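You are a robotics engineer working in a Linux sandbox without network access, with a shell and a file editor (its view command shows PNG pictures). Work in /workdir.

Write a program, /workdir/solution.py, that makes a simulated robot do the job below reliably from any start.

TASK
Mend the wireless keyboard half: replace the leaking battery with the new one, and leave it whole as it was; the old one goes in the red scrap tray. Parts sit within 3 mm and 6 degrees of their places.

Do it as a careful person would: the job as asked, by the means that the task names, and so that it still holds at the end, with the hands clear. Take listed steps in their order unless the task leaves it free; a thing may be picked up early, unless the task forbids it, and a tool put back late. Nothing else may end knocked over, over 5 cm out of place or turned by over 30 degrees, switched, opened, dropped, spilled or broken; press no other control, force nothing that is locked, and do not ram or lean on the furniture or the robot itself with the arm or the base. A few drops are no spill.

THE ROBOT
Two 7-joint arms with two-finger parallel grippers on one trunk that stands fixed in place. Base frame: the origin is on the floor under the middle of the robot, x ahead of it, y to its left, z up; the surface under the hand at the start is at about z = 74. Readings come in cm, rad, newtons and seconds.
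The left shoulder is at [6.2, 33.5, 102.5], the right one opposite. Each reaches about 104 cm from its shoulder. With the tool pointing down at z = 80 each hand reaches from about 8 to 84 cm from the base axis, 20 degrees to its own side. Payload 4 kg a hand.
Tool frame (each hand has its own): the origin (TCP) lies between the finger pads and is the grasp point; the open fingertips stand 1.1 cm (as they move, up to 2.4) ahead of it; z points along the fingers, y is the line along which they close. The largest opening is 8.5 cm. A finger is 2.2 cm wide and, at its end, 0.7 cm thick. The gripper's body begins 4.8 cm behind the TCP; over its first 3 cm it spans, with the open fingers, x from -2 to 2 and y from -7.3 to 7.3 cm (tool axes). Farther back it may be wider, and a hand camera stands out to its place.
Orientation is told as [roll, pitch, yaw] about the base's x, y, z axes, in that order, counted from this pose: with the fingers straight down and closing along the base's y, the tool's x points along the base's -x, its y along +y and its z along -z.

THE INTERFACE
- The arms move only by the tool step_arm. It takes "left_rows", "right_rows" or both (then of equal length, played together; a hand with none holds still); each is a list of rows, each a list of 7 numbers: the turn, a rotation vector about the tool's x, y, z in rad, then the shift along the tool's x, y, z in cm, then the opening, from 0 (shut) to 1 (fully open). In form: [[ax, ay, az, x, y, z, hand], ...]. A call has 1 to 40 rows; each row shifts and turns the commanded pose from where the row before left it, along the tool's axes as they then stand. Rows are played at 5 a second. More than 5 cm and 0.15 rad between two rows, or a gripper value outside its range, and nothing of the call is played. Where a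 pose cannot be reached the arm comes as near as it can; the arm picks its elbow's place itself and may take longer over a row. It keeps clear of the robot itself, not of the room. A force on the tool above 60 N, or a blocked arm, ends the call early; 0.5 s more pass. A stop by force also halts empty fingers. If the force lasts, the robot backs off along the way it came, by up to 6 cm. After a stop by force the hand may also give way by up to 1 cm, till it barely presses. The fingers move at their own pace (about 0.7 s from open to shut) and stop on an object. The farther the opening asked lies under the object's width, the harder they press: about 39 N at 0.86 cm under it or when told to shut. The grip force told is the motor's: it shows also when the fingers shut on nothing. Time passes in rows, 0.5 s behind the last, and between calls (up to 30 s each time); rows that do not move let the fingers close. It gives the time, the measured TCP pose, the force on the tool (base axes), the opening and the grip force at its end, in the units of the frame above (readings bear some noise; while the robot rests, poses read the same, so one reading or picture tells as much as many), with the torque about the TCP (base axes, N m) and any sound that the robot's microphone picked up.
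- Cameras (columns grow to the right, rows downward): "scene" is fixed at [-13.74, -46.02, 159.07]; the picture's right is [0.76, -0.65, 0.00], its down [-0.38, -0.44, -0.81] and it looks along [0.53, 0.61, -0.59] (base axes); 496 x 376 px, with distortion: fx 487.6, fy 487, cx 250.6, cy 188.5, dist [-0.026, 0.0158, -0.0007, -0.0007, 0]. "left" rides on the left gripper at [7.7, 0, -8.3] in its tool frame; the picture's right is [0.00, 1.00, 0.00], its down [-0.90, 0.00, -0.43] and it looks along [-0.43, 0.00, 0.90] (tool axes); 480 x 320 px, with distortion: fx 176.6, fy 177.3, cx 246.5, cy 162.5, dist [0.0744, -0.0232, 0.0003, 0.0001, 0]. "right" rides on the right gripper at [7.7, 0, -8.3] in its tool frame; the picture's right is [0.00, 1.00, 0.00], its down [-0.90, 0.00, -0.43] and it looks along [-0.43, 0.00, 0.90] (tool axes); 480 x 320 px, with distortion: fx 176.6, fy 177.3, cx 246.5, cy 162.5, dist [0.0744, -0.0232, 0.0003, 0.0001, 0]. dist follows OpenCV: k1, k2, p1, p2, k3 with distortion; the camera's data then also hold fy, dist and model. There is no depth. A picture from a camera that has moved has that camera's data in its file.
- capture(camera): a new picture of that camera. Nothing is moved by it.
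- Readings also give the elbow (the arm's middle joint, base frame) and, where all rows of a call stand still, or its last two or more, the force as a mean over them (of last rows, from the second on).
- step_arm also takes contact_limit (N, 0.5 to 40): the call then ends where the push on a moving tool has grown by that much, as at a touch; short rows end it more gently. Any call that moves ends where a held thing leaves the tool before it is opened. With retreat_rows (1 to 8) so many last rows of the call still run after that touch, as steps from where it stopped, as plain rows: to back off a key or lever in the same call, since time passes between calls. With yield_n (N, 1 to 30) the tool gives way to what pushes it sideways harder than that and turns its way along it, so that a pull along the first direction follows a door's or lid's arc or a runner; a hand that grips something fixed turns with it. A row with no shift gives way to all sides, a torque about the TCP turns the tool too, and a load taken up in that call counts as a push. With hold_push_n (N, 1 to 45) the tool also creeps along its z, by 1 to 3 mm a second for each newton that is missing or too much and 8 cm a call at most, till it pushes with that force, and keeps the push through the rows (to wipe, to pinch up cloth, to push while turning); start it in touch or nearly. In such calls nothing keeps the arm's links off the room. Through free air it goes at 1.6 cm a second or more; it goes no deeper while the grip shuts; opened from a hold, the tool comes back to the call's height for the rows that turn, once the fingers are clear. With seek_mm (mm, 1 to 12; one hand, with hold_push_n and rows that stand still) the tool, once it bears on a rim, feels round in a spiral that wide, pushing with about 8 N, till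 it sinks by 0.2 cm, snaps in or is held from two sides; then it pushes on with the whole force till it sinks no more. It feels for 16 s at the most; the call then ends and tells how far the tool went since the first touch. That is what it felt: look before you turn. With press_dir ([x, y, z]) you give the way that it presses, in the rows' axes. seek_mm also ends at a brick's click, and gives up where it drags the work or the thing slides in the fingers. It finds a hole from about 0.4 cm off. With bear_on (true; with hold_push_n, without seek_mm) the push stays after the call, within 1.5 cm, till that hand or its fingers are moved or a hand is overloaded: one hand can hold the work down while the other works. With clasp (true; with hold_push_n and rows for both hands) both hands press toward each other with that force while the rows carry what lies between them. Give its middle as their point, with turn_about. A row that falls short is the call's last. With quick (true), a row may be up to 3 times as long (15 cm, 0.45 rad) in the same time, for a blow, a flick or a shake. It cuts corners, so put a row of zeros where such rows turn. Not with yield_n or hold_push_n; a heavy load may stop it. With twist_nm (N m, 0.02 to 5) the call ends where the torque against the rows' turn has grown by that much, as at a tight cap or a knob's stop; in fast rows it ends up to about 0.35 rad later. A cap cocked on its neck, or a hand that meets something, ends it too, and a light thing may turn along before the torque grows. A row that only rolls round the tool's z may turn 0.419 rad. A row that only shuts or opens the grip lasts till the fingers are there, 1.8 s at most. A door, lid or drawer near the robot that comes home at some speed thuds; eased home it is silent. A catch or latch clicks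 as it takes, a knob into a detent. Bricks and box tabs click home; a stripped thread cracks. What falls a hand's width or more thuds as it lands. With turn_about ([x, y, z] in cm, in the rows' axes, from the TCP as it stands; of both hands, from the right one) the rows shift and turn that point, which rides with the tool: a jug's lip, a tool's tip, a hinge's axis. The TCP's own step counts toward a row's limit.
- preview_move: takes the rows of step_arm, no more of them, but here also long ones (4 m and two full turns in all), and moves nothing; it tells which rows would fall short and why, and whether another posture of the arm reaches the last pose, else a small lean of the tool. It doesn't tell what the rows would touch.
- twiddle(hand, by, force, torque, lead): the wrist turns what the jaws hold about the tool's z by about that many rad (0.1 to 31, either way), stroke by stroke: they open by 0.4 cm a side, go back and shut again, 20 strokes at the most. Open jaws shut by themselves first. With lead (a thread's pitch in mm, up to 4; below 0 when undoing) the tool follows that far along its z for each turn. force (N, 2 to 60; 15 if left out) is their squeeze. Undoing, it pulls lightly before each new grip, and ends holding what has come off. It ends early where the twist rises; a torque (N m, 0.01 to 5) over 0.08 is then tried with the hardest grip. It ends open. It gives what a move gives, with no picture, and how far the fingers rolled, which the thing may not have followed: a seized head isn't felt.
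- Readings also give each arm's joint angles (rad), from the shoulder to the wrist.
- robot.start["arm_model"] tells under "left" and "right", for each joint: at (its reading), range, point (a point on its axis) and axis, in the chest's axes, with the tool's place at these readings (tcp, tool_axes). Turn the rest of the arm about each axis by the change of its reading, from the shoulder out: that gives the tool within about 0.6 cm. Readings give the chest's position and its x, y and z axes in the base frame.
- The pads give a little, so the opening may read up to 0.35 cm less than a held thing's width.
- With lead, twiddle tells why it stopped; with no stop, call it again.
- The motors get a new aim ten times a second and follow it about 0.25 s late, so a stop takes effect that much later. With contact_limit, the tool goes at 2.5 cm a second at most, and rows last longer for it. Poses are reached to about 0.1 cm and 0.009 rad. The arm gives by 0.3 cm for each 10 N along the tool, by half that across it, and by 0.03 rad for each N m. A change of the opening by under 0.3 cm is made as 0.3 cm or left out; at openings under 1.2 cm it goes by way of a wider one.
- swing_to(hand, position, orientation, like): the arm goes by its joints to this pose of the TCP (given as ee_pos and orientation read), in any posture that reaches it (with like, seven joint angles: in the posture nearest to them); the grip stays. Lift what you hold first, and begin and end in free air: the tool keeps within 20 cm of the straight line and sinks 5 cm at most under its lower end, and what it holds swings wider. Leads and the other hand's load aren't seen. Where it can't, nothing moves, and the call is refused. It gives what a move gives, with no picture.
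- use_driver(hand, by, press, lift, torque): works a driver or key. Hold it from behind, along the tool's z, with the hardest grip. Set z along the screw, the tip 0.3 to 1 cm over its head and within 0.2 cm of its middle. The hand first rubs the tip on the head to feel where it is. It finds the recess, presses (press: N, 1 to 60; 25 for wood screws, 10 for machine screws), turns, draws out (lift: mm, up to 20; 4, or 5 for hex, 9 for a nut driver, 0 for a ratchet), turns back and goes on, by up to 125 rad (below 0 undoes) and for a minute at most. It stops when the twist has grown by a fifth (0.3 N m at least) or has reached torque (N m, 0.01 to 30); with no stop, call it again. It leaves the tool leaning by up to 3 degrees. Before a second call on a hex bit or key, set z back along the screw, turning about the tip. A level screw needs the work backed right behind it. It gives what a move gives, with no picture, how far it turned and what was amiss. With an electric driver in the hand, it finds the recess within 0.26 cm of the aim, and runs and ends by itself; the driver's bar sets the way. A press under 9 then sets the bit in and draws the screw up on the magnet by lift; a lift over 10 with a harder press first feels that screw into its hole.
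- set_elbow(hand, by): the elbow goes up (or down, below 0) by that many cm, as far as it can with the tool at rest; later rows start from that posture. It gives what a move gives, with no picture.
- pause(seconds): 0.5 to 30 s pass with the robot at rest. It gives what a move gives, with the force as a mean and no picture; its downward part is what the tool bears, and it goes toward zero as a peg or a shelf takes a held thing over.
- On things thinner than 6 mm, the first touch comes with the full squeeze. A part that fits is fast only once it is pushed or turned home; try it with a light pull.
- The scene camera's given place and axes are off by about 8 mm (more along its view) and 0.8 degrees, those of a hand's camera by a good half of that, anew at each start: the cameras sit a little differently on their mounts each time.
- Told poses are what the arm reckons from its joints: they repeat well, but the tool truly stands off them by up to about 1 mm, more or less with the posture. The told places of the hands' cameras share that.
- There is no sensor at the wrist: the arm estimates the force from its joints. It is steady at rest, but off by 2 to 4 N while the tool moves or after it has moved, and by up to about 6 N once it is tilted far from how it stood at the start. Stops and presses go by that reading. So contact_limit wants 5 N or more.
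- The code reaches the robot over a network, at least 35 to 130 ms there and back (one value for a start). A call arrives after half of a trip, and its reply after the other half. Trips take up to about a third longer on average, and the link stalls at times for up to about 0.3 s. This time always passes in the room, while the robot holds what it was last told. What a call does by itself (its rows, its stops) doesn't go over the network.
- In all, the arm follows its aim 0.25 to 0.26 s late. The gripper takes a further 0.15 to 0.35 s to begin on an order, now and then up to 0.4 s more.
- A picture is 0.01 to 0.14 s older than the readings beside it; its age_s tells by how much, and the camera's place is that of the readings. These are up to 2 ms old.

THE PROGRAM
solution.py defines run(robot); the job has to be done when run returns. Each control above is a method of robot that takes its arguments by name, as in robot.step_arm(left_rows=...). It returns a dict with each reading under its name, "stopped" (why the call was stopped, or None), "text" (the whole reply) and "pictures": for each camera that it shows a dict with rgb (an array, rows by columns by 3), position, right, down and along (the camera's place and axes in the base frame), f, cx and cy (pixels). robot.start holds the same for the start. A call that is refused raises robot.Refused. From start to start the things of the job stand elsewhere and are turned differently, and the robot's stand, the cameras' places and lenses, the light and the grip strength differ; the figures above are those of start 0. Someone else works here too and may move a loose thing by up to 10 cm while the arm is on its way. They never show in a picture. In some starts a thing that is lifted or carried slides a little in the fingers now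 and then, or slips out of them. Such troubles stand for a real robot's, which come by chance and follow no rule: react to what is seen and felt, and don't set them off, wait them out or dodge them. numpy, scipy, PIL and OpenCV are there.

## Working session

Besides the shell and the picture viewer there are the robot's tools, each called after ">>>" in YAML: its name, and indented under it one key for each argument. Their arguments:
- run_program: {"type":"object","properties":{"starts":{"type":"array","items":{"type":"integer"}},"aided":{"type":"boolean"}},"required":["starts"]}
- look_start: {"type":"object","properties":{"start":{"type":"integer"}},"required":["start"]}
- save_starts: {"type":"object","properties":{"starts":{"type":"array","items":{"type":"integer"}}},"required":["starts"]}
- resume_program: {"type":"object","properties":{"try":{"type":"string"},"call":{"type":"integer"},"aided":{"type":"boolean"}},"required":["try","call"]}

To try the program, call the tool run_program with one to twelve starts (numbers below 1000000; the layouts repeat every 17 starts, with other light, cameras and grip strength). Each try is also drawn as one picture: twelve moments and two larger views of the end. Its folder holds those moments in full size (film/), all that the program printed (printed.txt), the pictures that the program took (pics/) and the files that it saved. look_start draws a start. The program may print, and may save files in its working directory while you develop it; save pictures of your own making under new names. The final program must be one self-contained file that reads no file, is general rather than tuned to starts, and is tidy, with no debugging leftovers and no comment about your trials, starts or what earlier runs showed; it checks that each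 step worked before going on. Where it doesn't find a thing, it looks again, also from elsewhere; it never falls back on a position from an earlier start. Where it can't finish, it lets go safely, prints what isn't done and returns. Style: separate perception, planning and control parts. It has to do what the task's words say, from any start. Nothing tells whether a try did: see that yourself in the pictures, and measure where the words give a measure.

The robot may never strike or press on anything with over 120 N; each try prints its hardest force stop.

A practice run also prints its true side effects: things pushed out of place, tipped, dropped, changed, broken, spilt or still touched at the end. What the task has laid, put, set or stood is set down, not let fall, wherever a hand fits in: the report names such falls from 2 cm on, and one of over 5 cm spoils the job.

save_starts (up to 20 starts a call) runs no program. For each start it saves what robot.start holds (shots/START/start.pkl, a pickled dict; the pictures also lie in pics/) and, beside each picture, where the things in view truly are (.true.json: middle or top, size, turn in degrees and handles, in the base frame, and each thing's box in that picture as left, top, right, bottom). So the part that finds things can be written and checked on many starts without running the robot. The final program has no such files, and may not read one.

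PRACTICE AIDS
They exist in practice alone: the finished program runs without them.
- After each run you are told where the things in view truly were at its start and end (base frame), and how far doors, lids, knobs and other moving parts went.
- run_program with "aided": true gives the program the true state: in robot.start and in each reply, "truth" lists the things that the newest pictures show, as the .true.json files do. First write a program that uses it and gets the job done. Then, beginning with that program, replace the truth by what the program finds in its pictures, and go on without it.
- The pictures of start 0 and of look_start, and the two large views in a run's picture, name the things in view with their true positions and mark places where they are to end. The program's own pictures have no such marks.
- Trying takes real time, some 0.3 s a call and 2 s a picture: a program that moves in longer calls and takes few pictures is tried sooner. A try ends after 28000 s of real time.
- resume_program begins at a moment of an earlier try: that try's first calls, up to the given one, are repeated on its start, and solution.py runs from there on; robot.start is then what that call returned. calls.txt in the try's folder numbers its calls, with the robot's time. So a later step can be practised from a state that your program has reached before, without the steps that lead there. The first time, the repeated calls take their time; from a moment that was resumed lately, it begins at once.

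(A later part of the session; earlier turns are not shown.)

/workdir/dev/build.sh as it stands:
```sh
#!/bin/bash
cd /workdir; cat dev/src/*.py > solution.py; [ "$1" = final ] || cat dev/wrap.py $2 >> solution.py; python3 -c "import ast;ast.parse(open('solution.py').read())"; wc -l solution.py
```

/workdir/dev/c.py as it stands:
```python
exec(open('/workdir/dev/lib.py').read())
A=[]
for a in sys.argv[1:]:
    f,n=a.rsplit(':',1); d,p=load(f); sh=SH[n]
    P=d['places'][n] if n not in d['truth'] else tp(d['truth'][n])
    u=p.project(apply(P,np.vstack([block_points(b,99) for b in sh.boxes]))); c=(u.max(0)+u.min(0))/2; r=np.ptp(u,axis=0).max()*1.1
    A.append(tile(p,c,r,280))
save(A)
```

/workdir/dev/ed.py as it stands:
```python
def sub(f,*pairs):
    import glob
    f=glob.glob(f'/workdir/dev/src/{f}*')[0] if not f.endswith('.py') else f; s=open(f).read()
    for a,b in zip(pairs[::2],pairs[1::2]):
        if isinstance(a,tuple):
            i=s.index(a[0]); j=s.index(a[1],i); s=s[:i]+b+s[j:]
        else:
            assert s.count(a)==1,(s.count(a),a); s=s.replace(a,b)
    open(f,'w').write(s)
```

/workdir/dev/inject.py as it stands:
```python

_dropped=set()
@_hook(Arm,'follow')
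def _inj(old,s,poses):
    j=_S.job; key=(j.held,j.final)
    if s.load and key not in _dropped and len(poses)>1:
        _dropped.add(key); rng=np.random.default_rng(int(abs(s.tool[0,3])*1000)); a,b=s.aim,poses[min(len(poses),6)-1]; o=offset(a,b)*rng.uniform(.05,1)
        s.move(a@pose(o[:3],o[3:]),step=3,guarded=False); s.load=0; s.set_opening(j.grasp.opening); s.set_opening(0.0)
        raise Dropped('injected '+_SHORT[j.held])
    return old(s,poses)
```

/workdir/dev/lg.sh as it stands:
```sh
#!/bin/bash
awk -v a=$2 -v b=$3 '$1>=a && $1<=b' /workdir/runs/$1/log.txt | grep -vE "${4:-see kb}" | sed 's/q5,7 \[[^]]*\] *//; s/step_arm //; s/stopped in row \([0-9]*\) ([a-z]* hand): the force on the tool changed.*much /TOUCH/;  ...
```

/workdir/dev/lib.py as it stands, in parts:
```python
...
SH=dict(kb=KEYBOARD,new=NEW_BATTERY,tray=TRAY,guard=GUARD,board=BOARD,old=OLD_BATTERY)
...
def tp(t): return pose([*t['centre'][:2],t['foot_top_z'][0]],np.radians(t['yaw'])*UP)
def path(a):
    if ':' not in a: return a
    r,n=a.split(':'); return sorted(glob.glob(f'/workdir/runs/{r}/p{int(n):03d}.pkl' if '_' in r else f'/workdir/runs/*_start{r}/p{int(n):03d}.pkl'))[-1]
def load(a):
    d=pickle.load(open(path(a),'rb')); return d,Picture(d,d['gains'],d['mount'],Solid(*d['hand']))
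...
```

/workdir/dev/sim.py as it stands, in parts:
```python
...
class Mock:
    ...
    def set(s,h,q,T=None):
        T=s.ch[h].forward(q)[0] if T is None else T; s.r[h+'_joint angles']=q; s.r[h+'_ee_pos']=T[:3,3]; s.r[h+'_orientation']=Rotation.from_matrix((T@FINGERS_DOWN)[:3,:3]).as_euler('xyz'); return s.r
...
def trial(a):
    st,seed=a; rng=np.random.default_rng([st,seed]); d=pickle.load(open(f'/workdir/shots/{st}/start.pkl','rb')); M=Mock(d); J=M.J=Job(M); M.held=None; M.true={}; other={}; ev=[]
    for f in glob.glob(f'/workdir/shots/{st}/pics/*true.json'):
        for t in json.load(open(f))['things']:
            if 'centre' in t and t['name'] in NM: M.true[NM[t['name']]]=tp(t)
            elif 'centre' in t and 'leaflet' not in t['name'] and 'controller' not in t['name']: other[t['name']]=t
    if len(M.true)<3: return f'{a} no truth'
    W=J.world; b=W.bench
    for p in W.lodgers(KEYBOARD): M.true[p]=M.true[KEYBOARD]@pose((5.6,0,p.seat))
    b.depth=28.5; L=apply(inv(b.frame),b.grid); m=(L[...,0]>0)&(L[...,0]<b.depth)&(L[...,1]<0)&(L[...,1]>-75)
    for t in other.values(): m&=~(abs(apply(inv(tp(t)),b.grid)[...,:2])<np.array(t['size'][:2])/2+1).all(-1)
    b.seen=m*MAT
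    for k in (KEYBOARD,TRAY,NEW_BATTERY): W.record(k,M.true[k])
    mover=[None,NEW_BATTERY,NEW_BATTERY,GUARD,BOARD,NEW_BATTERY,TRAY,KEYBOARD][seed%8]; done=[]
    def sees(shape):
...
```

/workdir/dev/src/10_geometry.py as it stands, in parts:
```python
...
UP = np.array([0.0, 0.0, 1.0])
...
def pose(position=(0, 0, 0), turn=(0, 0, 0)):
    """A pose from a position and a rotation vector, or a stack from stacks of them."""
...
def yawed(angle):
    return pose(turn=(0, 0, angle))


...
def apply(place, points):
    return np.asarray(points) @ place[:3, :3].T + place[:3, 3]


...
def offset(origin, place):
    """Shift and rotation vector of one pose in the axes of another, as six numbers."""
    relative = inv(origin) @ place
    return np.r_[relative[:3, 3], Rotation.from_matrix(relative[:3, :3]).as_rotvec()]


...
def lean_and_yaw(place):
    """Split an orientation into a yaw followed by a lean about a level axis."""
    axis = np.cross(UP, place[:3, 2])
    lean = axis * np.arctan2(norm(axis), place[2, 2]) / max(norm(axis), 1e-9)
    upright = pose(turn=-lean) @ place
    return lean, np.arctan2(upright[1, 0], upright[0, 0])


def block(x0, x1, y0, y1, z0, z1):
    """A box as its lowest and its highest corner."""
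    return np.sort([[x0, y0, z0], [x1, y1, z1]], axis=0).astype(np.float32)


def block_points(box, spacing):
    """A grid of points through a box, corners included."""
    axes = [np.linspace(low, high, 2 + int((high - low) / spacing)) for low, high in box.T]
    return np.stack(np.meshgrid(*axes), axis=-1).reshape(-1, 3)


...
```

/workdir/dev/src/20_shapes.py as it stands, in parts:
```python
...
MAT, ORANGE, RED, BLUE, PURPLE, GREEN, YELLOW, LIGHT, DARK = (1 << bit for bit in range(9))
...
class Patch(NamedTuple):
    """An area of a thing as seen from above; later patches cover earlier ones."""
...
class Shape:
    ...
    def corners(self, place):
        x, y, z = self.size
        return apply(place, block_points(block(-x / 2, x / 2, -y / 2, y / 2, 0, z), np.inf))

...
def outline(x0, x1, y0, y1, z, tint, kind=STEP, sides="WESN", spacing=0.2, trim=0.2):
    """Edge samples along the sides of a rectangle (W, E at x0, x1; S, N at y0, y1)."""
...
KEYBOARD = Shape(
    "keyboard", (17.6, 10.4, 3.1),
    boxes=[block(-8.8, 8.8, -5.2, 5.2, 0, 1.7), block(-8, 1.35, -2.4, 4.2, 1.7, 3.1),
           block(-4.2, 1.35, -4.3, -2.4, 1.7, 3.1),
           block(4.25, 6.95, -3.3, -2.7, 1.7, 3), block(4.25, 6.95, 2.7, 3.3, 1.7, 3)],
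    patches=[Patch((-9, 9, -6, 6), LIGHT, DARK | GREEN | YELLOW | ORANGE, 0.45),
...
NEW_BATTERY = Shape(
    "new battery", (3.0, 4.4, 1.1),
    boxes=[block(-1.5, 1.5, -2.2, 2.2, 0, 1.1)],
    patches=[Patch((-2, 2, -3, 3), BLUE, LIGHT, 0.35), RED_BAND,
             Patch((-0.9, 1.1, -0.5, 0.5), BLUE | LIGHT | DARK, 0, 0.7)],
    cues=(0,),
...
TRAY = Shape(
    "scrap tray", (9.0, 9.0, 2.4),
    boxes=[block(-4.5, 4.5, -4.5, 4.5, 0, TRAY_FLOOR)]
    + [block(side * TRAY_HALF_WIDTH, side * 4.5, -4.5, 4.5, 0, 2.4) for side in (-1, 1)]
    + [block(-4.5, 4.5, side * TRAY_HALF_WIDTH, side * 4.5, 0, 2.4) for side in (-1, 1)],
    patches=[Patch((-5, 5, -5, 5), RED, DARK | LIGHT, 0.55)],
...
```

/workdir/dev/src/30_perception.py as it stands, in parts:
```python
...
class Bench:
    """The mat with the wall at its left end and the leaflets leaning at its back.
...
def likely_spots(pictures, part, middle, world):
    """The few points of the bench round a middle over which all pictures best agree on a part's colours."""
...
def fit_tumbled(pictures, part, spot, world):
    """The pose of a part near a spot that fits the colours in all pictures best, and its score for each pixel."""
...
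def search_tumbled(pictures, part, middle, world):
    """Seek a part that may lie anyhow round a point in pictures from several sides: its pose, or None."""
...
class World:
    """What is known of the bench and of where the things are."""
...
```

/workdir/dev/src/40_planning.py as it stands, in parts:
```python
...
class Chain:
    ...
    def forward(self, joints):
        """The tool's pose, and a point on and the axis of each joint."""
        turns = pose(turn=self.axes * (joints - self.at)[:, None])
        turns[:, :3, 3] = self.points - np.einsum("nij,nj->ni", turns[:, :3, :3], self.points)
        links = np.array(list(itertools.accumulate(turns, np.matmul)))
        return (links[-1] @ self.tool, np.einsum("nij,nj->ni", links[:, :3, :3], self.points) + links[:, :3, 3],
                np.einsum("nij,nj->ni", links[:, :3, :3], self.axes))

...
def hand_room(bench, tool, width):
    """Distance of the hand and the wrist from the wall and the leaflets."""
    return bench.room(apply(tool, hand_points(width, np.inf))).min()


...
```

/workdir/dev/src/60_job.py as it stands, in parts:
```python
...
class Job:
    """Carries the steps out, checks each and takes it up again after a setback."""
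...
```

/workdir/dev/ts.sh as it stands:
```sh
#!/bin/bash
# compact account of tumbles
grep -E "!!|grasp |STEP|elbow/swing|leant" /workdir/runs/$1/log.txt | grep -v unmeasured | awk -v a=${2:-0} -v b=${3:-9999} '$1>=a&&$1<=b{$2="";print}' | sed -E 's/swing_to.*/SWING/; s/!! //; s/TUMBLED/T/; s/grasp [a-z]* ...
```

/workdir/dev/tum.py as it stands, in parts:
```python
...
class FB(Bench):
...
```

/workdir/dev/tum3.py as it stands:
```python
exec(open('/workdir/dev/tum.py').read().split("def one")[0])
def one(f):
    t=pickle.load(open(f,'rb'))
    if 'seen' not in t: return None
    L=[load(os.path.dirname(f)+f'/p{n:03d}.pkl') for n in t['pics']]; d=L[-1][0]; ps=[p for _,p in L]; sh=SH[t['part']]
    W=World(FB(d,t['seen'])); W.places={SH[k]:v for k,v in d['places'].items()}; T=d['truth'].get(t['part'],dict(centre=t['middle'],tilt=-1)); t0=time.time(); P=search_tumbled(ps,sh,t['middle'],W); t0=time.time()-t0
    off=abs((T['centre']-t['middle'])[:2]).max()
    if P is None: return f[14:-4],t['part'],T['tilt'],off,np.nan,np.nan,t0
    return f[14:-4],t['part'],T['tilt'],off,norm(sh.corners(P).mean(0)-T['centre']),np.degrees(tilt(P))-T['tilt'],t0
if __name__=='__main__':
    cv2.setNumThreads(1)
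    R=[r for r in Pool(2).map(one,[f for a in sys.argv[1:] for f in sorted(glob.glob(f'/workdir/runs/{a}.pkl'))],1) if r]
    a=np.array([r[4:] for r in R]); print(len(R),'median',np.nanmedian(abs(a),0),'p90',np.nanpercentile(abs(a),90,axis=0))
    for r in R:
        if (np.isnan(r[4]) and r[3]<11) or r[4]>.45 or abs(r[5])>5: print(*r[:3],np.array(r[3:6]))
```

```bash
cd /workdir && dev/lg.sh 022_start22 48 58 'see kb' 200; dev/build.sh x dev/inject.py
```

```text
 48 81 pick/grip/move [69.15 -12.79 80.85] -53 F [0.2 2.0 1.2] w 4.32 
 50 83 pick/grip/move [69.21 -12.76 79.36] -53 F [0.4 1.7 1.8] w 4.32 
 51 84 pick/grip/set_opening [69.13 -12.82 79.39] -53 F [-1.7 0.3 2.4] w 3.0 ['heard: pop']
 52 86 pick/rise/move [69.12 -12.69 80.81] -53 F [0.1 2.6 1.2] w 3.0 
 53 86 hold board [-0.05 0. 0.03 0.2 0.06 0.05] err [-0.05 0.05 0.13 0.31 0.02 0.64] tilt 0 seat [-0.12 -0.1 1.45 0.2 0.11 0.17] 
 54 88 carry/travel/follow [67.14 -21.39 80.74] -53 F [-0.1 2.2 0.4] w 3.0 
 55 89 carry/travel/follow [65.25 -30.05 80.74] -53 F [1.0 0.9 1.0] w 3.0 
 56 89 hold board [0.05 0.03 0.04 0.28 0.26 0.16] err [-0.04 0.04 0.2 0.02 0.28 0.8 ] tilt 1 
 57 91 bring/put/move [65.21 -30.13 77.95] -53 F [0.4 0.8 1.6] w 0.0 stopped in row 7 (right hand): the held thing left the tool; the comma 
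 57 91 !! Dropped a part slipped out of the fingers
 58 93 note_drop/rise/move [65.17 -30.09 80.97] -53 F [1.1 1.7 1.1] w 0.0 
1847 solution.py
```

>>> run_program:
  starts: [11,14,4,16]
  aided: true

```text
start 11: the program ran to its end; ended at 342 s after 237 calls; force stops 0; side effects: none; picture: runs/023_start11/film.png
truly, at the start (base frame, cm): wireless keyboard half middle [54.1, 21.6, 75.5], turned -100.0 degrees; new battery middle [49.5, 36.1, 74.5], turned 46.0 degrees; controller guard middle [53.1, 16.1, 77.1], turned -100.0 degrees; red scrap tray top [55.0, 5.0, 74.4], turned -90.0 degrees; macro pad board middle [46.8, -17.0, 76.4], turned -89.0 degrees; board rest middle [51.5, -17.0, 74.7], turned -90.0 degrees; red scrap tray middle [55.0, 5.0, 75.2], turned -90.0 degrees; four-key switch plate middle [56.2, -17.0, 75.7], turned -91.0 degrees; battery leaflet middle [72.2, 21.9, 87.3], turned -90.0 degrees
truly, at the end (base frame, cm): wireless keyboard half middle [54.0, 21.5, 75.5], turned -100.0 degrees; new battery middle [49.5, 36.1, 74.5], turned 46.0 degrees; controller board middle [50.1, 11.9, 75.8], turned -162.0 degrees; controller guard middle [44.5, 8.6, 75.4], turned -101.0 degrees; leaking battery middle [53.1, 16.0, 76.2], turned -100.0 degrees; red scrap tray top [55.0, 4.5, 74.4], turned -86.0 degrees; red scrap tray middle [55.0, 4.5, 75.2], turned -86.0 degrees; battery leaflet middle [72.2, 21.9, 87.3], turned -90.0 degrees; macro pad base middle [55.0, -37.5, 75.7], turned -90.0 degrees; macro pad leaflet middle [73.7, -35.5, 87.3], turned -90.0 degrees; macro pad board middle [46.8, -17.0, 76.4], turned -89.0 degrees; four-key switch plate middle [56.2, -17.0, 75.7], turned -91.0 degrees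; board rest middle [51.5, -17.0, 74.7], turned -90.0 degrees
Stopped: the fingers could not get hold of the controller board. Not done: take the controller board off; put the leaking battery in the scrap tray; put the new battery in; click the controller board back on; click the guard back on.

start 14: the program ran to its end; ended at 1040 s after 708 calls; force stops 0; side effects: none; picture: runs/023_start14/film.png
truly, at the start (base frame, cm): wireless keyboard half middle [47.6, 23.2, 75.5], turned -96.0 degrees; new battery middle [58.1, 28.4, 74.5], turned 82.0 degrees; controller guard middle [47.1, 17.6, 77.1], turned -96.0 degrees; red scrap tray top [55.0, 5.0, 74.4], turned -90.0 degrees; red scrap tray middle [55.0, 5.0, 75.2], turned -90.0 degrees; macro pad board middle [46.8, -17.0, 76.4], turned -89.0 degrees; board rest middle [51.5, -17.0, 74.7], turned -90.0 degrees; four-key switch plate middle [56.2, -17.0, 75.7], turned -91.0 degrees; battery leaflet middle [73.4, 22.0, 87.3], turned -90.0 degrees
truly, at the end (base frame, cm): wireless keyboard half middle [47.6, 23.2, 75.5], turned -96.0 degrees; controller guard middle [47.1, 17.6, 77.1], turned -95.0 degrees; leaking battery middle [55.0, 4.9, 74.9], turned -91.0 degrees; red scrap tray top [55.0, 5.0, 74.4], turned -90.0 degrees; red scrap tray middle [55.0, 5.0, 75.2], turned -90.0 degrees; macro pad base middle [55.0, -37.5, 75.7], turned -90.0 degrees; macro pad leaflet middle [73.7, -35.5, 87.3], turned -90.0 degrees; battery leaflet middle [73.4, 22.0, 87.3], turned -90.0 degrees; four-key switch plate middle [56.2, -17.0, 75.7], turned -91.0 degrees; macro pad board middle [46.8, -17.0, 76.4], turned -89.0 degrees; board rest middle [51.5, -17.0, 74.7], turned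 -90.0 degrees
The battery is replaced and the keyboard is whole.

start 4: the program ran to its end; ended at 1290 s after 803 calls; force stops 0; side effects: none; picture: runs/023_start4/film.png
truly, at the start (base frame, cm): wireless keyboard half middle [36.4, 25.1, 75.5], turned -79.0 degrees; new battery middle [47.5, 21.1, 74.5], turned -5.0 degrees; controller guard middle [37.5, 19.6, 77.1], turned -79.0 degrees; red scrap tray top [45.0, 5.0, 74.4], turned -90.0 degrees; red scrap tray middle [45.0, 5.0, 75.2], turned -90.0 degrees; macro pad board middle [36.8, -17.0, 76.4], turned -89.0 degrees; four-key switch plate middle [46.2, -17.0, 75.7], turned -91.0 degrees; board rest middle [41.5, -17.0, 74.7], turned -90.0 degrees; battery leaflet middle [63.6, 20.0, 87.3], turned -90.0 degrees
truly, at the end (base frame, cm): wireless keyboard half middle [36.4, 25.1, 75.5], turned -79.0 degrees; controller guard middle [37.5, 19.6, 77.1], turned -79.0 degrees; leaking battery middle [44.7, 5.1, 74.9], turned 90.0 degrees; red scrap tray top [45.0, 5.0, 74.4], turned -90.0 degrees; red scrap tray middle [45.0, 5.0, 75.2], turned -90.0 degrees; battery leaflet middle [63.6, 20.0, 87.3], turned -90.0 degrees; macro pad leaflet middle [63.7, -35.5, 87.3], turned -90.0 degrees; macro pad base middle [45.0, -37.5, 75.7], turned -90.0 degrees; four-key switch plate middle [46.2, -17.0, 75.7], turned -91.0 degrees; board rest middle [41.5, -17.0, 74.7], turned -90.0 degrees; macro pad board middle [36.8, -17.0, 76.4], turned -89.0 degrees
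The battery is replaced and the keyboard is whole.

start 16: the program ran to its end; ended at 2129 s after 1321 calls; force stops 0; side effects: none; picture: runs/023_start16/film.png
truly, at the start (base frame, cm): wireless keyboard half middle [50.9, 22.1, 75.5], turned -118.0 degrees; new battery middle [53.8, 37.2, 74.5], turned -44.0 degrees; controller guard middle [48.3, 17.2, 77.1], turned -118.0 degrees; red scrap tray top [55.0, 5.0, 74.4], turned -90.0 degrees; macro pad board middle [46.8, -17.0, 76.4], turned -89.0 degrees; board rest middle [51.5, -17.0, 74.7], turned -90.0 degrees; red scrap tray middle [55.0, 5.0, 75.2], turned -90.0 degrees; four-key switch plate middle [56.2, -17.0, 75.7], turned -91.0 degrees; battery leaflet middle [71.8, 17.6, 87.3], turned -89.0 degrees
truly, at the end (base frame, cm): wireless keyboard half middle [50.9, 22.1, 75.5], turned -118.0 degrees; controller guard middle [48.3, 17.2, 77.1], turned -118.0 degrees; leaking battery middle [55.3, 4.9, 74.9], turned -90.0 degrees; red scrap tray top [55.1, 5.0, 74.4], turned -90.0 degrees; red scrap tray middle [55.1, 5.0, 75.2], turned -90.0 degrees; battery leaflet middle [71.8, 17.6, 87.3], turned -89.0 degrees; macro pad base middle [55.0, -37.5, 75.7], turned -90.0 degrees; macro pad leaflet middle [73.7, -35.5, 87.3], turned -90.0 degrees; macro pad board middle [46.8, -17.0, 76.4], turned -89.0 degrees; board rest middle [51.5, -17.0, 74.7], turned -90.0 degrees; four-key switch plate middle [56.2, -17.0, 75.7], turned -91.0 degrees
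The battery is replaced and the keyboard is whole.
```

```bash
cd /workdir; for s in 11 16; do dev/ts.sh 023_start$s | cut -c1-1700; echo; done; dev/lg.sh 023_start11 150 180 'set_elbow|travel/follow|CHECK' 150; cd dev; export OMP_NUM_THREADS=1 OPENBLAS_NUM_THREADS=1; python3 tum.py '023_start11/t1[4-9]*'
```

```text
< truncated: earlier output is in /tmp/bash_jobs.1000/7b5b12bbeefb/stdout >
0 0.0] 179:180;76 g44/45 a1>90 65F;138 T guard [0.0 0.0 0.0] 91:90;138 g46/45 a1>0 65F;200 T guard [0.1 0.0 -0.0] 0:0;200 STEP board -;200 g0/0 a0>0 65F;218 DROP board;252 T board [-0.0 0.0 0.3 ] 176:6;252 g46/55 a1>77 65F;317 T board NOT FOUND;399 T board [-0.2 0.0 -0.0] 82:96;399 g58/24 a1>0 65F;445 T board NOT FOUND;500 T board [-0.1 0.1 0.0] 87:96;500 g52/35 a1>0 65F;545 T board NOT FOUND;602 T board [-0.1 0.0 -0.0] 84:96;602 g60/24 a1>0 65F;647 T board NOT FOUND;702 T board [-0.1 0.1 -0.0] 84:96;702 g49/35 a1>0 65F;752 T board [0.1 0.0 -0.0] 0:0;752 STEP old tray;752 g0/0 a0>0 65T;769 DROP old;804 T old [0.1 0. 0.0] 37:41;804 g13/24 a1>0 65T;851 T old [0.0 -0.0 0.1] 1:0;851 STEP new kb;851 g0/0 a0>0 65T;882 DROP new;905 T new [0.1 -0. 0.0] 0:0;917 g0/0 a0>0 65T;945 STEP board kb;945 g0/0 a0>0 65T;958 DROP board;983 T board [0.2 0.0 -0.0] 0:0;994 g0/0 a0>0 65T;1028 STEP guard kb;1028 g0/0 a0>0 65T;1041 DROP guard;1067 T guard [0.0 0.0 -0.0] 179:180;1079 g35/55 a0>90 65F;1089 MV guard;1090 guard has moved;1120 T guard [0.1 -0.0 0.0] 178:180;1132 g43/45 a1>90 65F;1198 T guard [0.1 -0.0 0.0] 91:90;1209 g46/45 a1>0 65F;1275 T guard [0.1 0.0 -0.0] 0:0;1286 g0/0 a0>0 65T;

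151 233 see kb err [-0.09 -0.08 0.07 -0.05 0.06 0.4 ] tilt 0 0.1s
151 233 grasp board lean 0 axis 0 stance 0 tool 0 gap 0.65 final False
152 235 pick/grip/move [52.99 16.14 80.79] 171 F [-0.8 -0.8 0.0] w 4.32 
153 235 see kb err [-0.09 -0.09 0.05 -0.03 0.12 0.36] tilt 0 0.1s
154 237 pick/grip/move [52.99 16.1 79.22] 171 F [0.4 0.0 1.5] w 4.32 
155 239 pick/grip/set_opening [52.99 16.1 79.23] 170 F [0.2 0.3 1.9] w 0.0 
156 240 bring/pick/set_opening [52.99 16.1 79.23] 170 F [0.5 0.2 1.8] w 4.28 
156 240 !! Setback the fingers could not get hold of the controller board
156 240 grasp board lean 0 axis 0 stance 0 tool 0 gap 0.65 final False
157 242 travel/rise/move [52.95 16.08 83.3] 170 F [0.2 0.8 -0.4] w 4.28 
159 243 see kb err [-0.09 -0.07 0.08 -0.03 0.03 0.36] tilt 0 0.1s
159 243 grasp board lean 0 axis 0 stance 0 tool 0 gap 0.65 final False
160 245 pick/grip/move [53.03 16.13 80.85] 170 F [0.6 -0.1 1.1] w 4.28 
161 245 see kb err [-0.09 -0.09 0.06 0.01 0.17 0.36] tilt 0 0.1s
162 247 pick/grip/move [53.06 16.09 79.29] 170 F [0.3 -0.5 1.4] w 4.28 
163 249 pick/grip/set_opening [53.04 16.09 79.28] 170 F [0.1 -0.4 1.5] w 0.0 
164 250 bring/pick/set_opening [53.04 16.09 79.28] 170 F [0.3 -0.6 1.2] w 4.28 
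164 250 !! Setback the fingers could not get hold of the controller board
164 250 grasp board lean 0 axis 0 stance 0 tool 0 gap 0.65 final False
165 252 travel/rise/move [53.03 16.03 83.33] 170 F [1.5 -0.2 -0.1] w 4.28 
167 253 see kb err [-0.09 -0.08 0.08 -0.04 0.04 0.36] tilt 0 0.1s
167 253 grasp board lean 0 axis 0 stance 0 tool 0 gap 0.65 final False
168 255 pick/grip/move [53.02 16.08 80.86] 170 F [0.0 0.7 0.9] w 4.28 
169 255 see kb err [-0.09 -0.1 0.07 0.02 0.14 0.38] tilt 0 0.1s
170 257 pick/grip/move [53.01 16.06 79.32] 170 F [0.4 -0.7 1.1] w 4.28 
171 259 pick/grip/set_opening [53.01 16.06 79.32] 170 F [0.5 -0.6 1.0] w 0.0 
172 261 bring/pick/set_opening [53.01 16.06 79.32] 170 F [0.3 -0.5 1.1] w 4.32 
172 261 !! Setback the fingers could not get hold of the controller board
172 261 grasp board lean 0 axis 0 stance 0 tool 0 gap 0.65 final False
173 262 travel/rise/move [53.01 16.07 83.28] 170 F [-0.7 0.3 -1.0] w 4.32 
175 263 see kb err [-0.08 -0.05 0.08 -0.04 0.06 0.36] tilt 0 0.1s
175 263 grasp board lean 0 axis 0 stance 0 tool 0 gap 0.65 final False
176 265 pick/grip/move [53.02 16.15 80.83] 170 F [1.3 0.7 1.0] w 4.32 
177 265 see kb err [-0.09 -0.09 0.06 0.06 0.2 0.34] tilt 0 0.1s
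178 267 pick/grip/move [52.96 16.09 79.25] 170 F [0.5 0.0 0.8] w 4.32 
179 269 pick/grip/set_opening [52.95 16.08 79.25] 170 F [0.2 -0.1 1.2] w 0.0 
180 270 bring/pick/set_opening [52.95 16.08 79.25] 170 F [0.1 -0.2 1.1] w 4.28 
180 270 !! Setback the fingers could not get hold of the controller board
180 270 grasp board lean 0 axis 0 stance 0 tool 0 gap 0.65 final False
Still running in the background as job /tmp/bash_jobs.1000/7b5b12bbeefb (pid 6408).
```

View /workdir/dev/m.png

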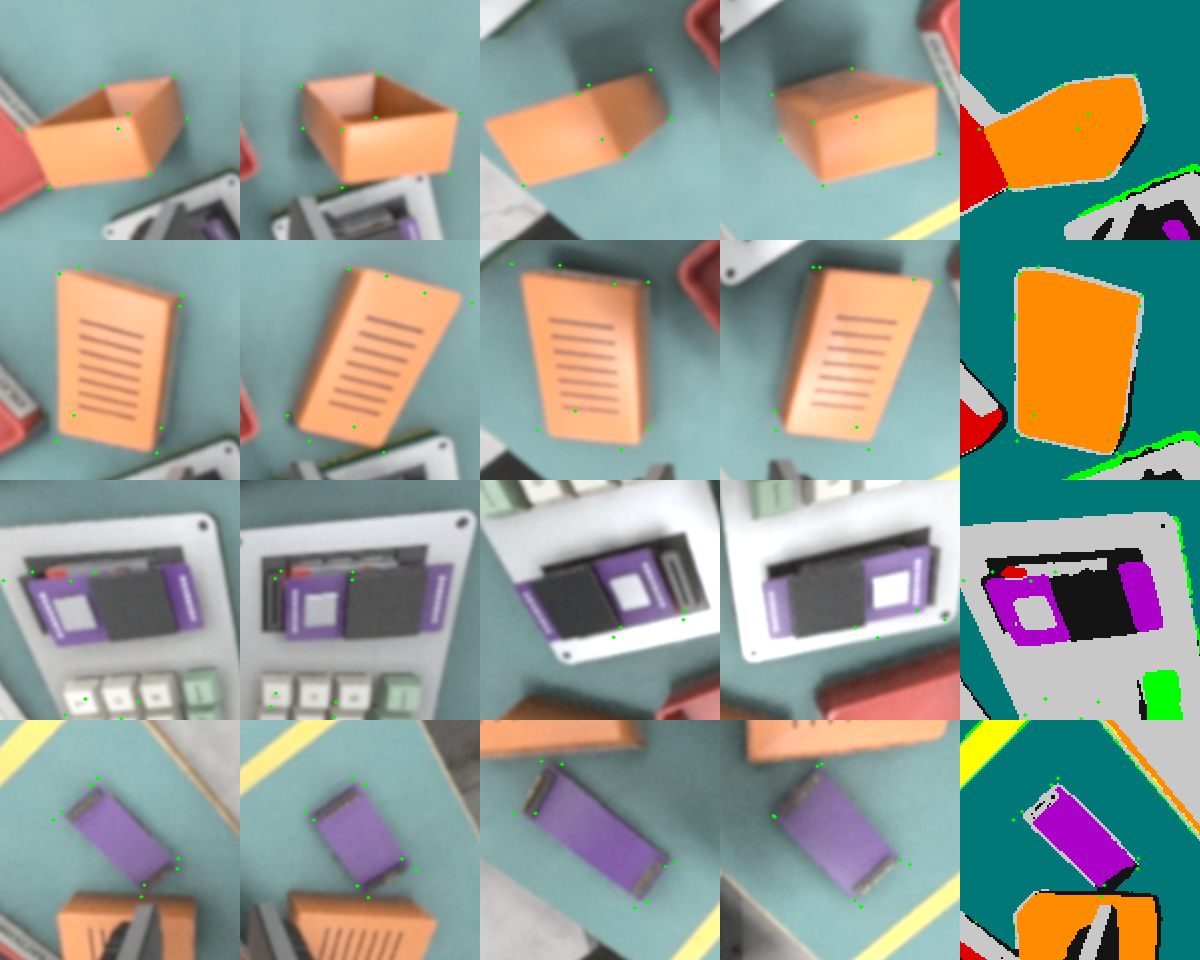

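```bash
kill -- -$(cat /tmp/bash_jobs.1000/7b5b12bbeefb/pid); cd /workdir; dev/ts.sh 023_start11 0 150; ls runs/023_start11/t*; dev/lg.sh 023_start11 62 82 'set_elbow|travel/follow|CHECK' 170
```

```text
24 STEP guard -;24 g0/0 a0>0 65F;39 DROP guard;67 T guard [0.0 0.0 1. ] 0:0;67 g0/0 a0>0 65F;82 MV tray;116 T guard [-0.0 0.1 0.0] 0:0;116 STEP board -;116 g0/0 a0>0 65F;128 fingers could not get hold of the X;128 g24/24 a0>0 65F;138 fingers could not get hold of the X;138 g0/0 a0>0 65F;148 fingers could not get hold of the X;148 g0/0 a0>0 65F;
runs/023_start11/t067.pkl
runs/023_start11/t116.pkl
 67 104 !! TUMBLED guard [0.01 0.08 1. ] tilt 0 true 0 6s
 67 104 grasp guard lean 0 axis 0 stance 0 tool 0 gap 0.65 final False
 68 117 travel/rise/move [44.3 16.88 84.97] -113 F [1.2 -0.5 -0.5] w 0.0 
 74 126 pick/approach/set_opening [53.11 16.17 84.97] 169 F [-0.1 0.2 0.6] w 5.88 
 75 126 see guard err [-0.08 -0. 1. 0.02 -0.21 -0.51] tilt 0 loose 0.0s
 75 126 grasp guard lean 0 axis 0 stance 0 tool 0 gap 0.65 final False
 76 128 pick/grip/move [53.11 16.26 82.29] 169 F [1.0 -0.7 1.4] w 5.88 
 77 128 see guard err [-0.08 -0. 1. 0.02 -0.21 -0.51] tilt 0 loose 0.0s
 78 131 pick/grip/move [53.16 16.16 79.29] 169 F [-0.2 -0.4 0.9] w 5.88 
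 79 133 pick/grip/set_opening [53.16 16.15 79.33] 169 F [-0.3 -0.8 0.7] w 4.64 
 80 134 pick/rise/move [53.14 16.19 81.39] 169 F [0.3 -0.2 -0.3] w 4.64 
 81 134 !! hold unmeasured guard [ 0. 0. -0. 0. -0. -0.] err [-0.12 -0.03 0.96 0.14 -0.21 -0.51] tilt 0 seat [ 0.03 0. 3.13 0.17 -0.19 -0.89] 
 82 134 !! MOVED tray [55.0 5.0 75.2] -90.0 -> [55.0 4.5 75.2] -86.0 0
```

```bash
cd /workdir; dev/lg.sh 023_start11 31 41 'set_elbow|CHECK' 170; cd dev; export OMP_NUM_THREADS=1; timeout 60 python3 - <<'E'
exec(open('lib.py').read())
for f in sorted(glob.glob('../runs/023_start11/p*.pkl'))[5:20]:
    d=pickle.load(open(f,'rb')); print(f[-7:-4],{k:(v['centre'],v['tilt']) for k,v in d['truth'].items() if k in('board','tray','guard')})
E
```

```text
 31 57 pick/grip/move [53.1 16.26 81.19] 170 F [-0.4 -0.4 1.3] w 5.92 
 32 57 see kb err [-0.15 -0.1 0.08 -0.04 -0.02 0.38] tilt 0 0.1s
 33 60 pick/grip/move [53.13 16.28 78.92] 170 F [0.0 -0.9 1.0] w 5.92 
 34 62 pick/grip/set_opening [53.11 16.14 78.99] 170 F [-0.1 -2.5 2.2] w 4.6 
 35 64 pick/rise/move [53.12 16.24 82.02] 170 F [-0.4 -0.5 -1.5] w 4.6 ['heard: pop']
 36 64 hold guard [ 0.03 0.01 -0.01 0.28 0.01 -0.04] err [-0.1 -0.12 -0.05 0.3 0.11 0.34] tilt 0 seat [-0.08 0. 3.02 0.34 0.13 -0.04] 
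 37 65 carry/travel/move [52.64 15.88 82.1] 170 F [1.2 0.3 -0.5] w 4.6 
 38 66 carry/travel/set_opening [52.66 15.86 81.99] 170 F [1.3 -0.7 0.0] w 5.92 
 39 69 carry/travel/set_opening [52.66 15.87 81.99] 170 F [1.4 -0.8 -0.2] w 0.0 
 39 69 !! Dropped injected guard
 40 70 note_drop/rise/move [52.63 15.8 85.06] 170 F [0.7 0.8 -1.6] w 0.0 
 41 72 find_tumbled/travel/follow [50.79 17.06 84.94] 145 F [0.7 -0.5 0.7] w 0.0 
030 {'guard': ([53.1, 16.1, 77.1], 0), 'tray': ([55.0, 5.0, 75.2], 0)}
032 {'guard': ([53.1, 16.1, 77.1], 0), 'tray': ([55.0, 5.0, 75.2], 0)}
036 {'guard': ([53.2, 16.2, 80.2], 0), 'tray': ([55.0, 5.0, 75.2], 0)}
049 {'guard': ([53.1, 16.1, 77.2], 0), 'tray': ([55.0, 5.0, 75.2], 0)}
051 {'guard': ([53.1, 16.1, 77.2], 0), 'tray': ([55.0, 5.0, 75.2], 0)}
062 {'guard': ([53.1, 16.1, 77.2], 0), 'tray': ([55.0, 5.0, 75.2], 0)}
067 {'guard': ([53.1, 16.1, 77.2], 0), 'tray': ([55.0, 5.0, 75.2], 0)}
075 {'guard': ([53.1, 16.1, 77.2], 0), 'tray': ([55.0, 5.0, 75.2], 0)}
077 {'guard': ([53.1, 16.1, 77.2], 0), 'tray': ([55.0, 5.0, 75.2], 0)}
081 {'guard': ([53.1, 16.1, 79.3], 0), 'tray': ([55.0, 5.0, 75.2], 0)}
083 {'guard': ([44.4, 8.6, 79.4], 5), 'tray': ([55.0, 4.5, 75.2], 0), 'board': ([50.1, 11.9, 75.8], 28)}
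097 {'guard': ([44.5, 8.6, 75.4], 0), 'tray': ([55.0, 4.5, 75.2], 0), 'board': ([50.1, 11.9, 75.8], 28)}
102 {'guard': ([44.5, 8.6, 75.4], 0), 'tray': ([55.0, 4.5, 75.2], 0), 'board': ([50.1, 11.9, 75.8], 28)}
111 {'guard': ([44.5, 8.6, 75.4], 0), 'tray': ([55.0, 4.5, 75.2], 0), 'board': ([50.1, 11.9, 75.8], 28)}
116 {'guard': ([44.5, 8.6, 75.4], 0), 'tray': ([55.0, 4.5, 75.2], 0), 'board': ([50.1, 11.9, 75.8], 28)}
```

```bash
cd /workdir/dev; export OMP_NUM_THREADS=1 OPENBLAS_NUM_THREADS=1; timeout 200 python3 tum.py 023_start16/t252 023_start16/t317 023_start16/t399 023_start16/t500
```

```text
023_start16/t252 board true 6 off 0 tilt 176 [-0.09 0.03 0.3 ] ev [0.78 0.74 0.12 0.67]
023_start16/t317 board true 96 off 1
023_start16/t399 board true 96 off 10 tilt 82 [-0.24 0.09 -0.07] ev [-0.35 -0.26 1.03 1.93]
023_start16/t500 board true 96 off 10 tilt 87 [-0.15 0.14 0.02] ev [-0.14 -0.37 0.82 1.57]
```

View /workdir/dev/m.png

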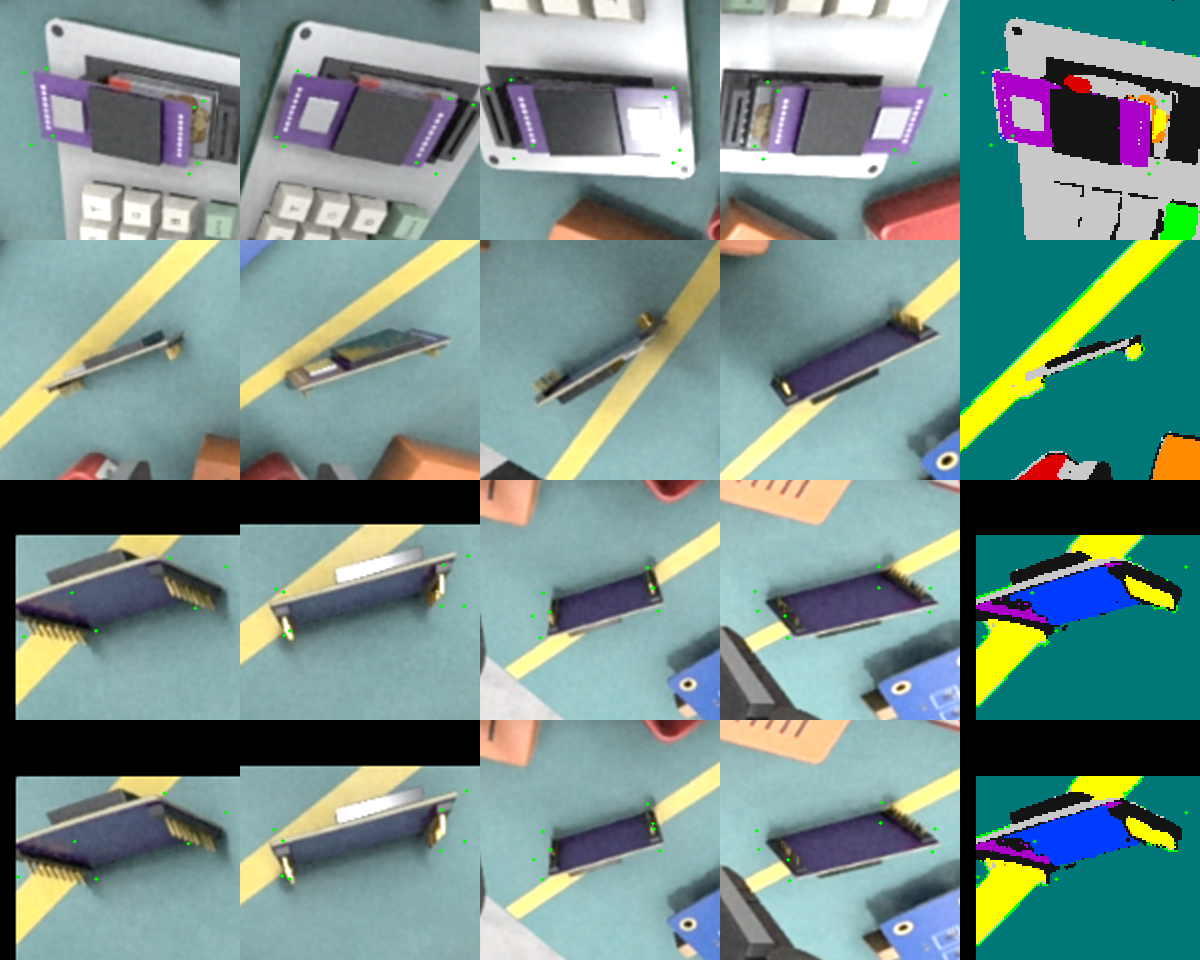

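```bash
cd /workdir; dev/lg.sh 023_start16 400 425 'set_elbow|CHECK|travel/follow|see ' 170;  dev/lg.sh 023_start16 255 295 'set_elbow|CHECK|travel/follow|see ' 170; cd dev; export OMP_NUM_THREADS=1; ls ../runs/023_start16/p4[0-2]*
```

```text
258 404 pick/approach/set_opening [50.27 17.42 83.81] -115 F [2.2 2.5 -0.6] w 7.89 
259 404 grasp board lean 55 axis 1 stance 77 tool 46 gap 0.65 final False
260 408 pick/grip/move [50.36 17.43 80.66] -115 F [2.6 1.8 1.3] w 7.89 
262 410 pick/grip/move [50.3 17.41 78.99] -115 F [2.3 2.4 1.5] w 7.89 
263 412 pick/grip/set_opening [50.31 17.42 79.04] -115 F [1.8 2.6 3.4] w 6.6 
264 413 pick/rise/move [50.31 17.44 80.4] -115 F [2.5 1.8 -2.7] w 6.6 
265 413 !! hold unmeasured board [ 0. 0. -0. 0. 0. 0.] err [ -0.05 -0.02 0.26 177.36 -0.83 -4.28] tilt 8 
275 440 !! hold unmeasured board [ 0. 0. -0. 0. 0. 0.] err [-0.26 0.02 0.01 -0.31 76.64 0.28] tilt 101 
276 442 bring/put/move [43.77 -3.96 77.58] -114 F [-0.2 1.0 2.1] w 6.6 
277 446 bring/put/move [43.73 -3.92 76.23] -114 F [1.3 1.1 3.6] w 6.6 stopped in row 16 (left hand): the force on the tool changed by as muc 
278 447 put/let_go/set_opening [43.73 -3.92 76.23] -114 F [1.1 0.7 2.5] w 7.89 
279 448 put/let_go/move [43.68 -3.91 79.87] -114 F [0.2 1.5 0.1] w 7.89 
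280 450 travel/rise/move [43.73 -3.9 82.46] -114 F [0.8 0.7 0.2] w 7.89 
../runs/023_start16/p411.pkl
../runs/023_start16/p429.pkl
```

```bash
cd /workdir; dev/lg.sh 023_start16 399 446 'set_elbow|CHECK|travel/follow' 170 | head -30; cd dev; export OMP_NUM_THREADS=1; timeout 60 python3 c.py 023_start16:411:board 023_start16:429:board
```

```text
399 666 see board NOT FOUND loose 0.0s
399 666 !! TUMBLED board [-0.24 0.09 -0.07] tilt 82 true 96 7s
399 666 grasp board lean 24 axis 1 stance 0 tool 58 gap 0.65 final False
411 690 see board NOT FOUND loose 0.0s
429 716 see board NOT FOUND loose 0.0s
433 721 see board NOT FOUND loose 0.0s
441 731 see board NOT FOUND loose 0.0s
445 736 see board err [ 0. 0.26 -0.07 -115.65 4.93 133.33] tilt 96 loose 0.0s
445 736 !! TUMBLED board NOT FOUND 20s
```

```bash
cd /workdir/dev; export OMP_NUM_THREADS=1 OPENBLAS_NUM_THREADS=1; cat > tum2.py <<'E'
exec(open('/workdir/dev/tum.py').read().split("def one")[0])
_de=differential_evolution
for a in sys.argv[1:]:
    f=f'/workdir/runs/{a}.pkl'
    t=pickle.load(open(f,'rb')); L=[load(os.path.dirname(f)+f'/p{n:03d}.pkl') for n in t['pics']]; d=L[-1][0]; ps=[p for _,p in L]; sh=SH[t['part']]
    W=World(FB(d,t['seen'])); W.places={SH[k]:v for k,v in d['places'].items()}; T=d['truth'][t['part']]
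    print(a,T['centre'],T['yaw'],T['tilt'],np.array(list(likely_spots(ps,sh,t['middle'],W)))[:,:2].ravel())
    def differential_evolution(*a,**k):
        r=_de(*a,**k); print('  ',r.x,round(r.fun),r.nit); return r
    search_tumbled(ps,sh,t['middle'],W)
E
timeout 200 python3 tum2.py 023_start16/t252 023_start11/t067
```

```text
023_start16/t252 [49.9, 16.6, 77.2] -117.0 6 [47.61 18.02 52.39 15.15 50.48  8.46]
   [ 2.19 -1.36  3.55  0.06  0.02  1.08] -551 70
   [ 2.2  -1.39  3.51  0.06  0.02  1.09] -570 70
   [ 0.71  1.5   3.33  0.91  1.6  -0.58] -290 70
   [ 2.2  -1.56  2.81  0.04  0.29  1.05] -513 70
023_start11/t067 [53.1, 16.1, 77.2] -100.0 0 [53.13 16.43 57.91 11.65 46.43 16.43]
   [-0.02 -0.25  4.19 -0.    0.   -1.75] -1131 70
   [-0.02 -0.25  4.19 -0.    0.   -1.75] -1131 70
   [-0.02 -0.25  4.19 -0.    0.   -1.75] -1131 70
   [-0.02 -0.25  4.19 -0.    0.   -1.75] -1131 70
```

```bash
cd /workdir/dev; export OMP_NUM_THREADS=1 OPENBLAS_NUM_THREADS=1; python3 - <<'E'
from ed import sub
sub('30', '''        place, evidence = fit_tumbled(pictures, part, spot, world)
''', '''        for _ in range(2):
            place, evidence = fit_tumbled(pictures, part, spot, world)
            spot = np.r_[part.corners(place).mean(axis=0)[:2], spot[2]]
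''', '''    body = np.vstack([block_points(box, 2) for box in part.boxes])
    hull''', '''    body = np.vstack([block_frame(box, 1.5) for box in part.boxes])
    hull''')
sub('10', '''def block_distance(''', '''def block_frame(box, spacing):
    """Points along the twelve edges of a box."""
    points = block_points(box, spacing)
    return points[np.isclose(points[:, None], box).sum(axis=(1, 2)) >= 2]


def block_distance(''')
sub('20', ('    patches=[Patch((-2, 2, -4, 4), PURPLE', '    edges=np.vstack([outline(-1.5, 1.5, -3.29'), '''    patches=[Patch((-2, 2, -4, 4), PURPLE | BLUE, LIGHT | DARK | YELLOW, 0.0, 2),
             Patch((-2, 2, -4, 0), PURPLE, LIGHT | BLUE, 0.25, 3),
             Patch((-2, 2, 0, 4), PURPLE, LIGHT | BLUE | DARK, 0.15, 3),
             Patch((-2, 2, -2.21, 0.81), DARK, LIGHT | PURPLE, 0.0),
             Patch((-0.71, 0.71, 1.09, 2.51), LIGHT | DARK, 0, 0.4, 2)],
    cues=(2, 1),
''')
E
timeout 575 python3 tum3.py '023*/t*' 
```

```text
55 median [ 0.2   1.79 12.14] p90 [ 0.28  6.57 18.42]
023_start14/t195 old 90 [ 0.71  1.08 85.02]
023_start14/t242 old 90 [0.95 0.18 5.82]
023_start16/t317 board 96 [ 1. nan nan]
023_start16/t342 board 96 [5.4 nan nan]
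023_start16/t469 board 96 [5.4 nan nan]
023_start16/t570 board 96 [5.4 nan nan]
023_start16/t672 board 96 [5.4 nan nan]
023_start16/t752 board 0 [0.2  0.09 6.56]
023_start16/t851 old 0 [ 0.21  0.9  11.53]
023_start4/t396 old 161 [ 2.57  0.28 11.23]
023_start4/t429 old 161 [0.26 0.32 6.7 ]
023_start4/t624 board 0 [0.31 0.28 7.05]
```

```bash
cd /workdir/dev; export OMP_NUM_THREADS=1 OPENBLAS_NUM_THREADS=1; timeout 200 python3 - <<'E'
exec(open('lib.py').read())
for st in range(17):
    T={}
    for f in glob.glob(f'/workdir/shots/{st}/pics/*true.json'):
        for t in json.load(open(f))['things']:
            if 'centre' in t: T[t['name']]=t
    d=pickle.load(open(f'/workdir/shots/{st}/start.pkl','rb'))
    R=tp(T['board rest'])@yawed(np.pi/2)@pose((-51.5,17,0)); o=lambda n:np.round([*offset(R,tp(T[n]))[:2],np.degrees(offset(R,tp(T[n]))[5])]).astype(int) if n in T else None
    print(st,'stand',np.round([*inv(R)[:2,3],np.degrees(lean_and_yaw(inv(R))[1])]).astype(int),'kb',o('wireless keyboard half'),'new',o('new battery'),'tray',o('red scrap tray'),'L',np.round(d['left_ee_pos']).astype(int),'R',np.round(d['right_ee_pos']).astype(int),round(d['chest position'][2]))
E
```

```text
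0 stand [0 0 0] kb [ 54  21 -78] new [  57   43 -102] tray [ 55   5 -90] L [ 48  41 101] R [46 -6 99] 102
1 stand [0 0 0] kb [ 50  25 -42] new [ 44  43 -31] tray [ 55   5 -90] L [ 45  41 104] R [ 38   0 106] 102
2 stand [-5  0  0] kb [ 48  21 -97] new [50 41 10] tray [ 55   5 -90] L [ 37  40 108] R [ 37  -4 105] 102
3 stand [ 0 -5  0] kb [ 49  22 -60] new [ 55  41 100] tray [ 55   5 -90] L [ 42  47 109] R [ 38  -1 102] 102
4 stand [10  0  0] kb [ 46  25 -79] new [58 21 -5] tray [ 55   5 -90] L [ 23  30 100] R [ 38   2 108] 102
5 stand [-15 -25  45] kb [ 44  20 -98] new [  55   30 -140] tray [57  9 85] L [ 46   6 100] R [ 49 -39 101] 102
6 stand [-5  0  0] kb [ 53  23 -67] new [57 41 75] tray [ 55   5 -90] L [ 50  42 101] R [ 38   0 109] 102
7 stand [10  0  0] kb [ 48  24 -91] new [ 58  32 107] tray [ 55   5 -90] L [ 37  40 101] R [ 38   0 108] 102
8 stand [-5  0  0] kb [ 50  24 -80] new [40 42 88] tray [ 55   5 -90] L [ 37  40 105] R [ 37  -4 104] 102
9 stand [ 5 -5  0] kb [ 50  22 -93] new [53 40 92] tray [ 55   5 -90] L [ 32  44 103] R [ 37   5 101] 102
10 stand [-5 -5  0] kb [ 44  24 -83] new [ 56  19 145] tray [ 55   5 -90] L [ 44  44 109] R [38 -1 99] 102
11 stand [0 0 0] kb [  54   22 -100] new [50 36 46] tray [ 55   5 -90] L [39 38 99] R [ 37  -5 103] 102
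12 stand [-10 -10   0] kb [  55   24 -100] new [  54   38 -141] tray [ 55   5 -90] L [ 44  45 106] R [ 37   3 103] 102
13 stand [  0 -10   0] kb [  50   23 -126] new [54 40 86] tray [ 55   5 -90] L [ 40  47 109] R [ 38   3 100] 102
14 stand [0 0 0] kb [ 48  23 -96] new [58 28 82] tray [ 55   5 -90] L [ 32  33 108] R [ 38   2 101] 102
15 stand [0 0 0] kb [ 53  26 -65] new [49 44 35] tray [ 55   5 -90] L [ 47  41 106] R [38  1 98] 102
16 stand [0 0 0] kb [  51   22 -118] new [ 54  37 -44] tray [ 55   5 -90] L [ 46  42 102] R [ 37  -4 106] 102
```

```bash
cd /workdir/dev; export OMP_NUM_THREADS=1 OPENBLAS_NUM_THREADS=1; python3 - <<'E'
s=open('sim.py').read()
i=s.index("    st,seed=a;"); j=s.index("    if len(M.true)<3")
s=s[:i]+'''    st,seed=a; rng=np.random.default_rng([st,seed,7])
    while 1:
        stand=(rng.choice([-15,-10,-5,0,5,10]),rng.choice([-30,-25,-20,-15,-10,-5,0,5]),rng.choice([0,0,15,30,45,-15]))
        R=inv(pose((*stand[:2],0),np.radians(stand[2])*UP)); kb=pose((rng.uniform(44,55),rng.uniform(19,27),74),np.radians(rng.uniform(-135,-40))*UP)
        nb=pose((rng.uniform(39,59),rng.uniform(15,44),74),rng.uniform(0,7)*UP); tr=pose((55,5,74))
        sh=np.array([(6.2,33.5),(6.2,-33.5)]); far=np.array([[norm((R@k)[:2,3]-s) for k in (kb,nb,tr)] for s in sh])
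        if far.max(1).min()<86 and block_distance(block(-8.8,8.8,-5.2,5.2,-1,1),apply(inv(kb),nb[:3,3]))>5.5 and apply(inv(R),(6.2,33.5,0))[1]<36: break
    d=pickle.load(open(f'/workdir/shots/{5 if stand[2]>20 else st%17}/start.pkl','rb')); M=Mock(d)
    B=Bench.__new__(Bench); B.level=74.; B.frame=R@pose((35.2,48.7,74)); B.depth=28.5; B.grid=np.stack(np.meshgrid(np.arange(5,125,.4),np.arange(-95,95,.4),[74.],indexing="ij"),-1)[:,:,0]
    Job.first_look=staticmethod(lambda r:B); q=np.array(d['left_joint angles']); c=M.ch['left']
    while hand_room(B,c.forward(q)[0],8.5)<1: q[0]-=.05*c.axes[0,2]
    M.start=dict(M.set('left',q)); J=M.J=Job(M); M.held=None; ev=[f'{tuple(int(x) for x in stand)} {J.arm.hand[0]} far {far.max(1).round()}']
    M.true={KEYBOARD:R@kb,NEW_BATTERY:R@nb,TRAY:R@tr}; other={'x':dict(centre=apply(R,(51.5,-17,74)),foot_top_z=[74],yaw=-stand[2],size=[18,8,2])}
'''+s[j:]
open('sim2.py','w').write(s)
E
timeout 570 python3 sim2.py 'range(120)' '[0]' > sim2.txt; grep -c " ok " sim2.txt; grep -E "FAIL|CRASH|lee -|room -|room 0.[0-5]" sim2.txt | cut -c1-170
```

```text
118
11.0 FAIL there is no room to grip the new battery room 3.0 lee 0.36 n 63 59s (5, -20, -15) l far [ 40. 105.] gua:12/12x>0 con:12/12x>0 lea:12/12x>0
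23.0 FAIL the guard did not end in its place room 3.5 lee 0.31 n 260 7s (-10, -20, 30) l far [77. 92.] lea:12/12x>0 new:12/12x>0
```

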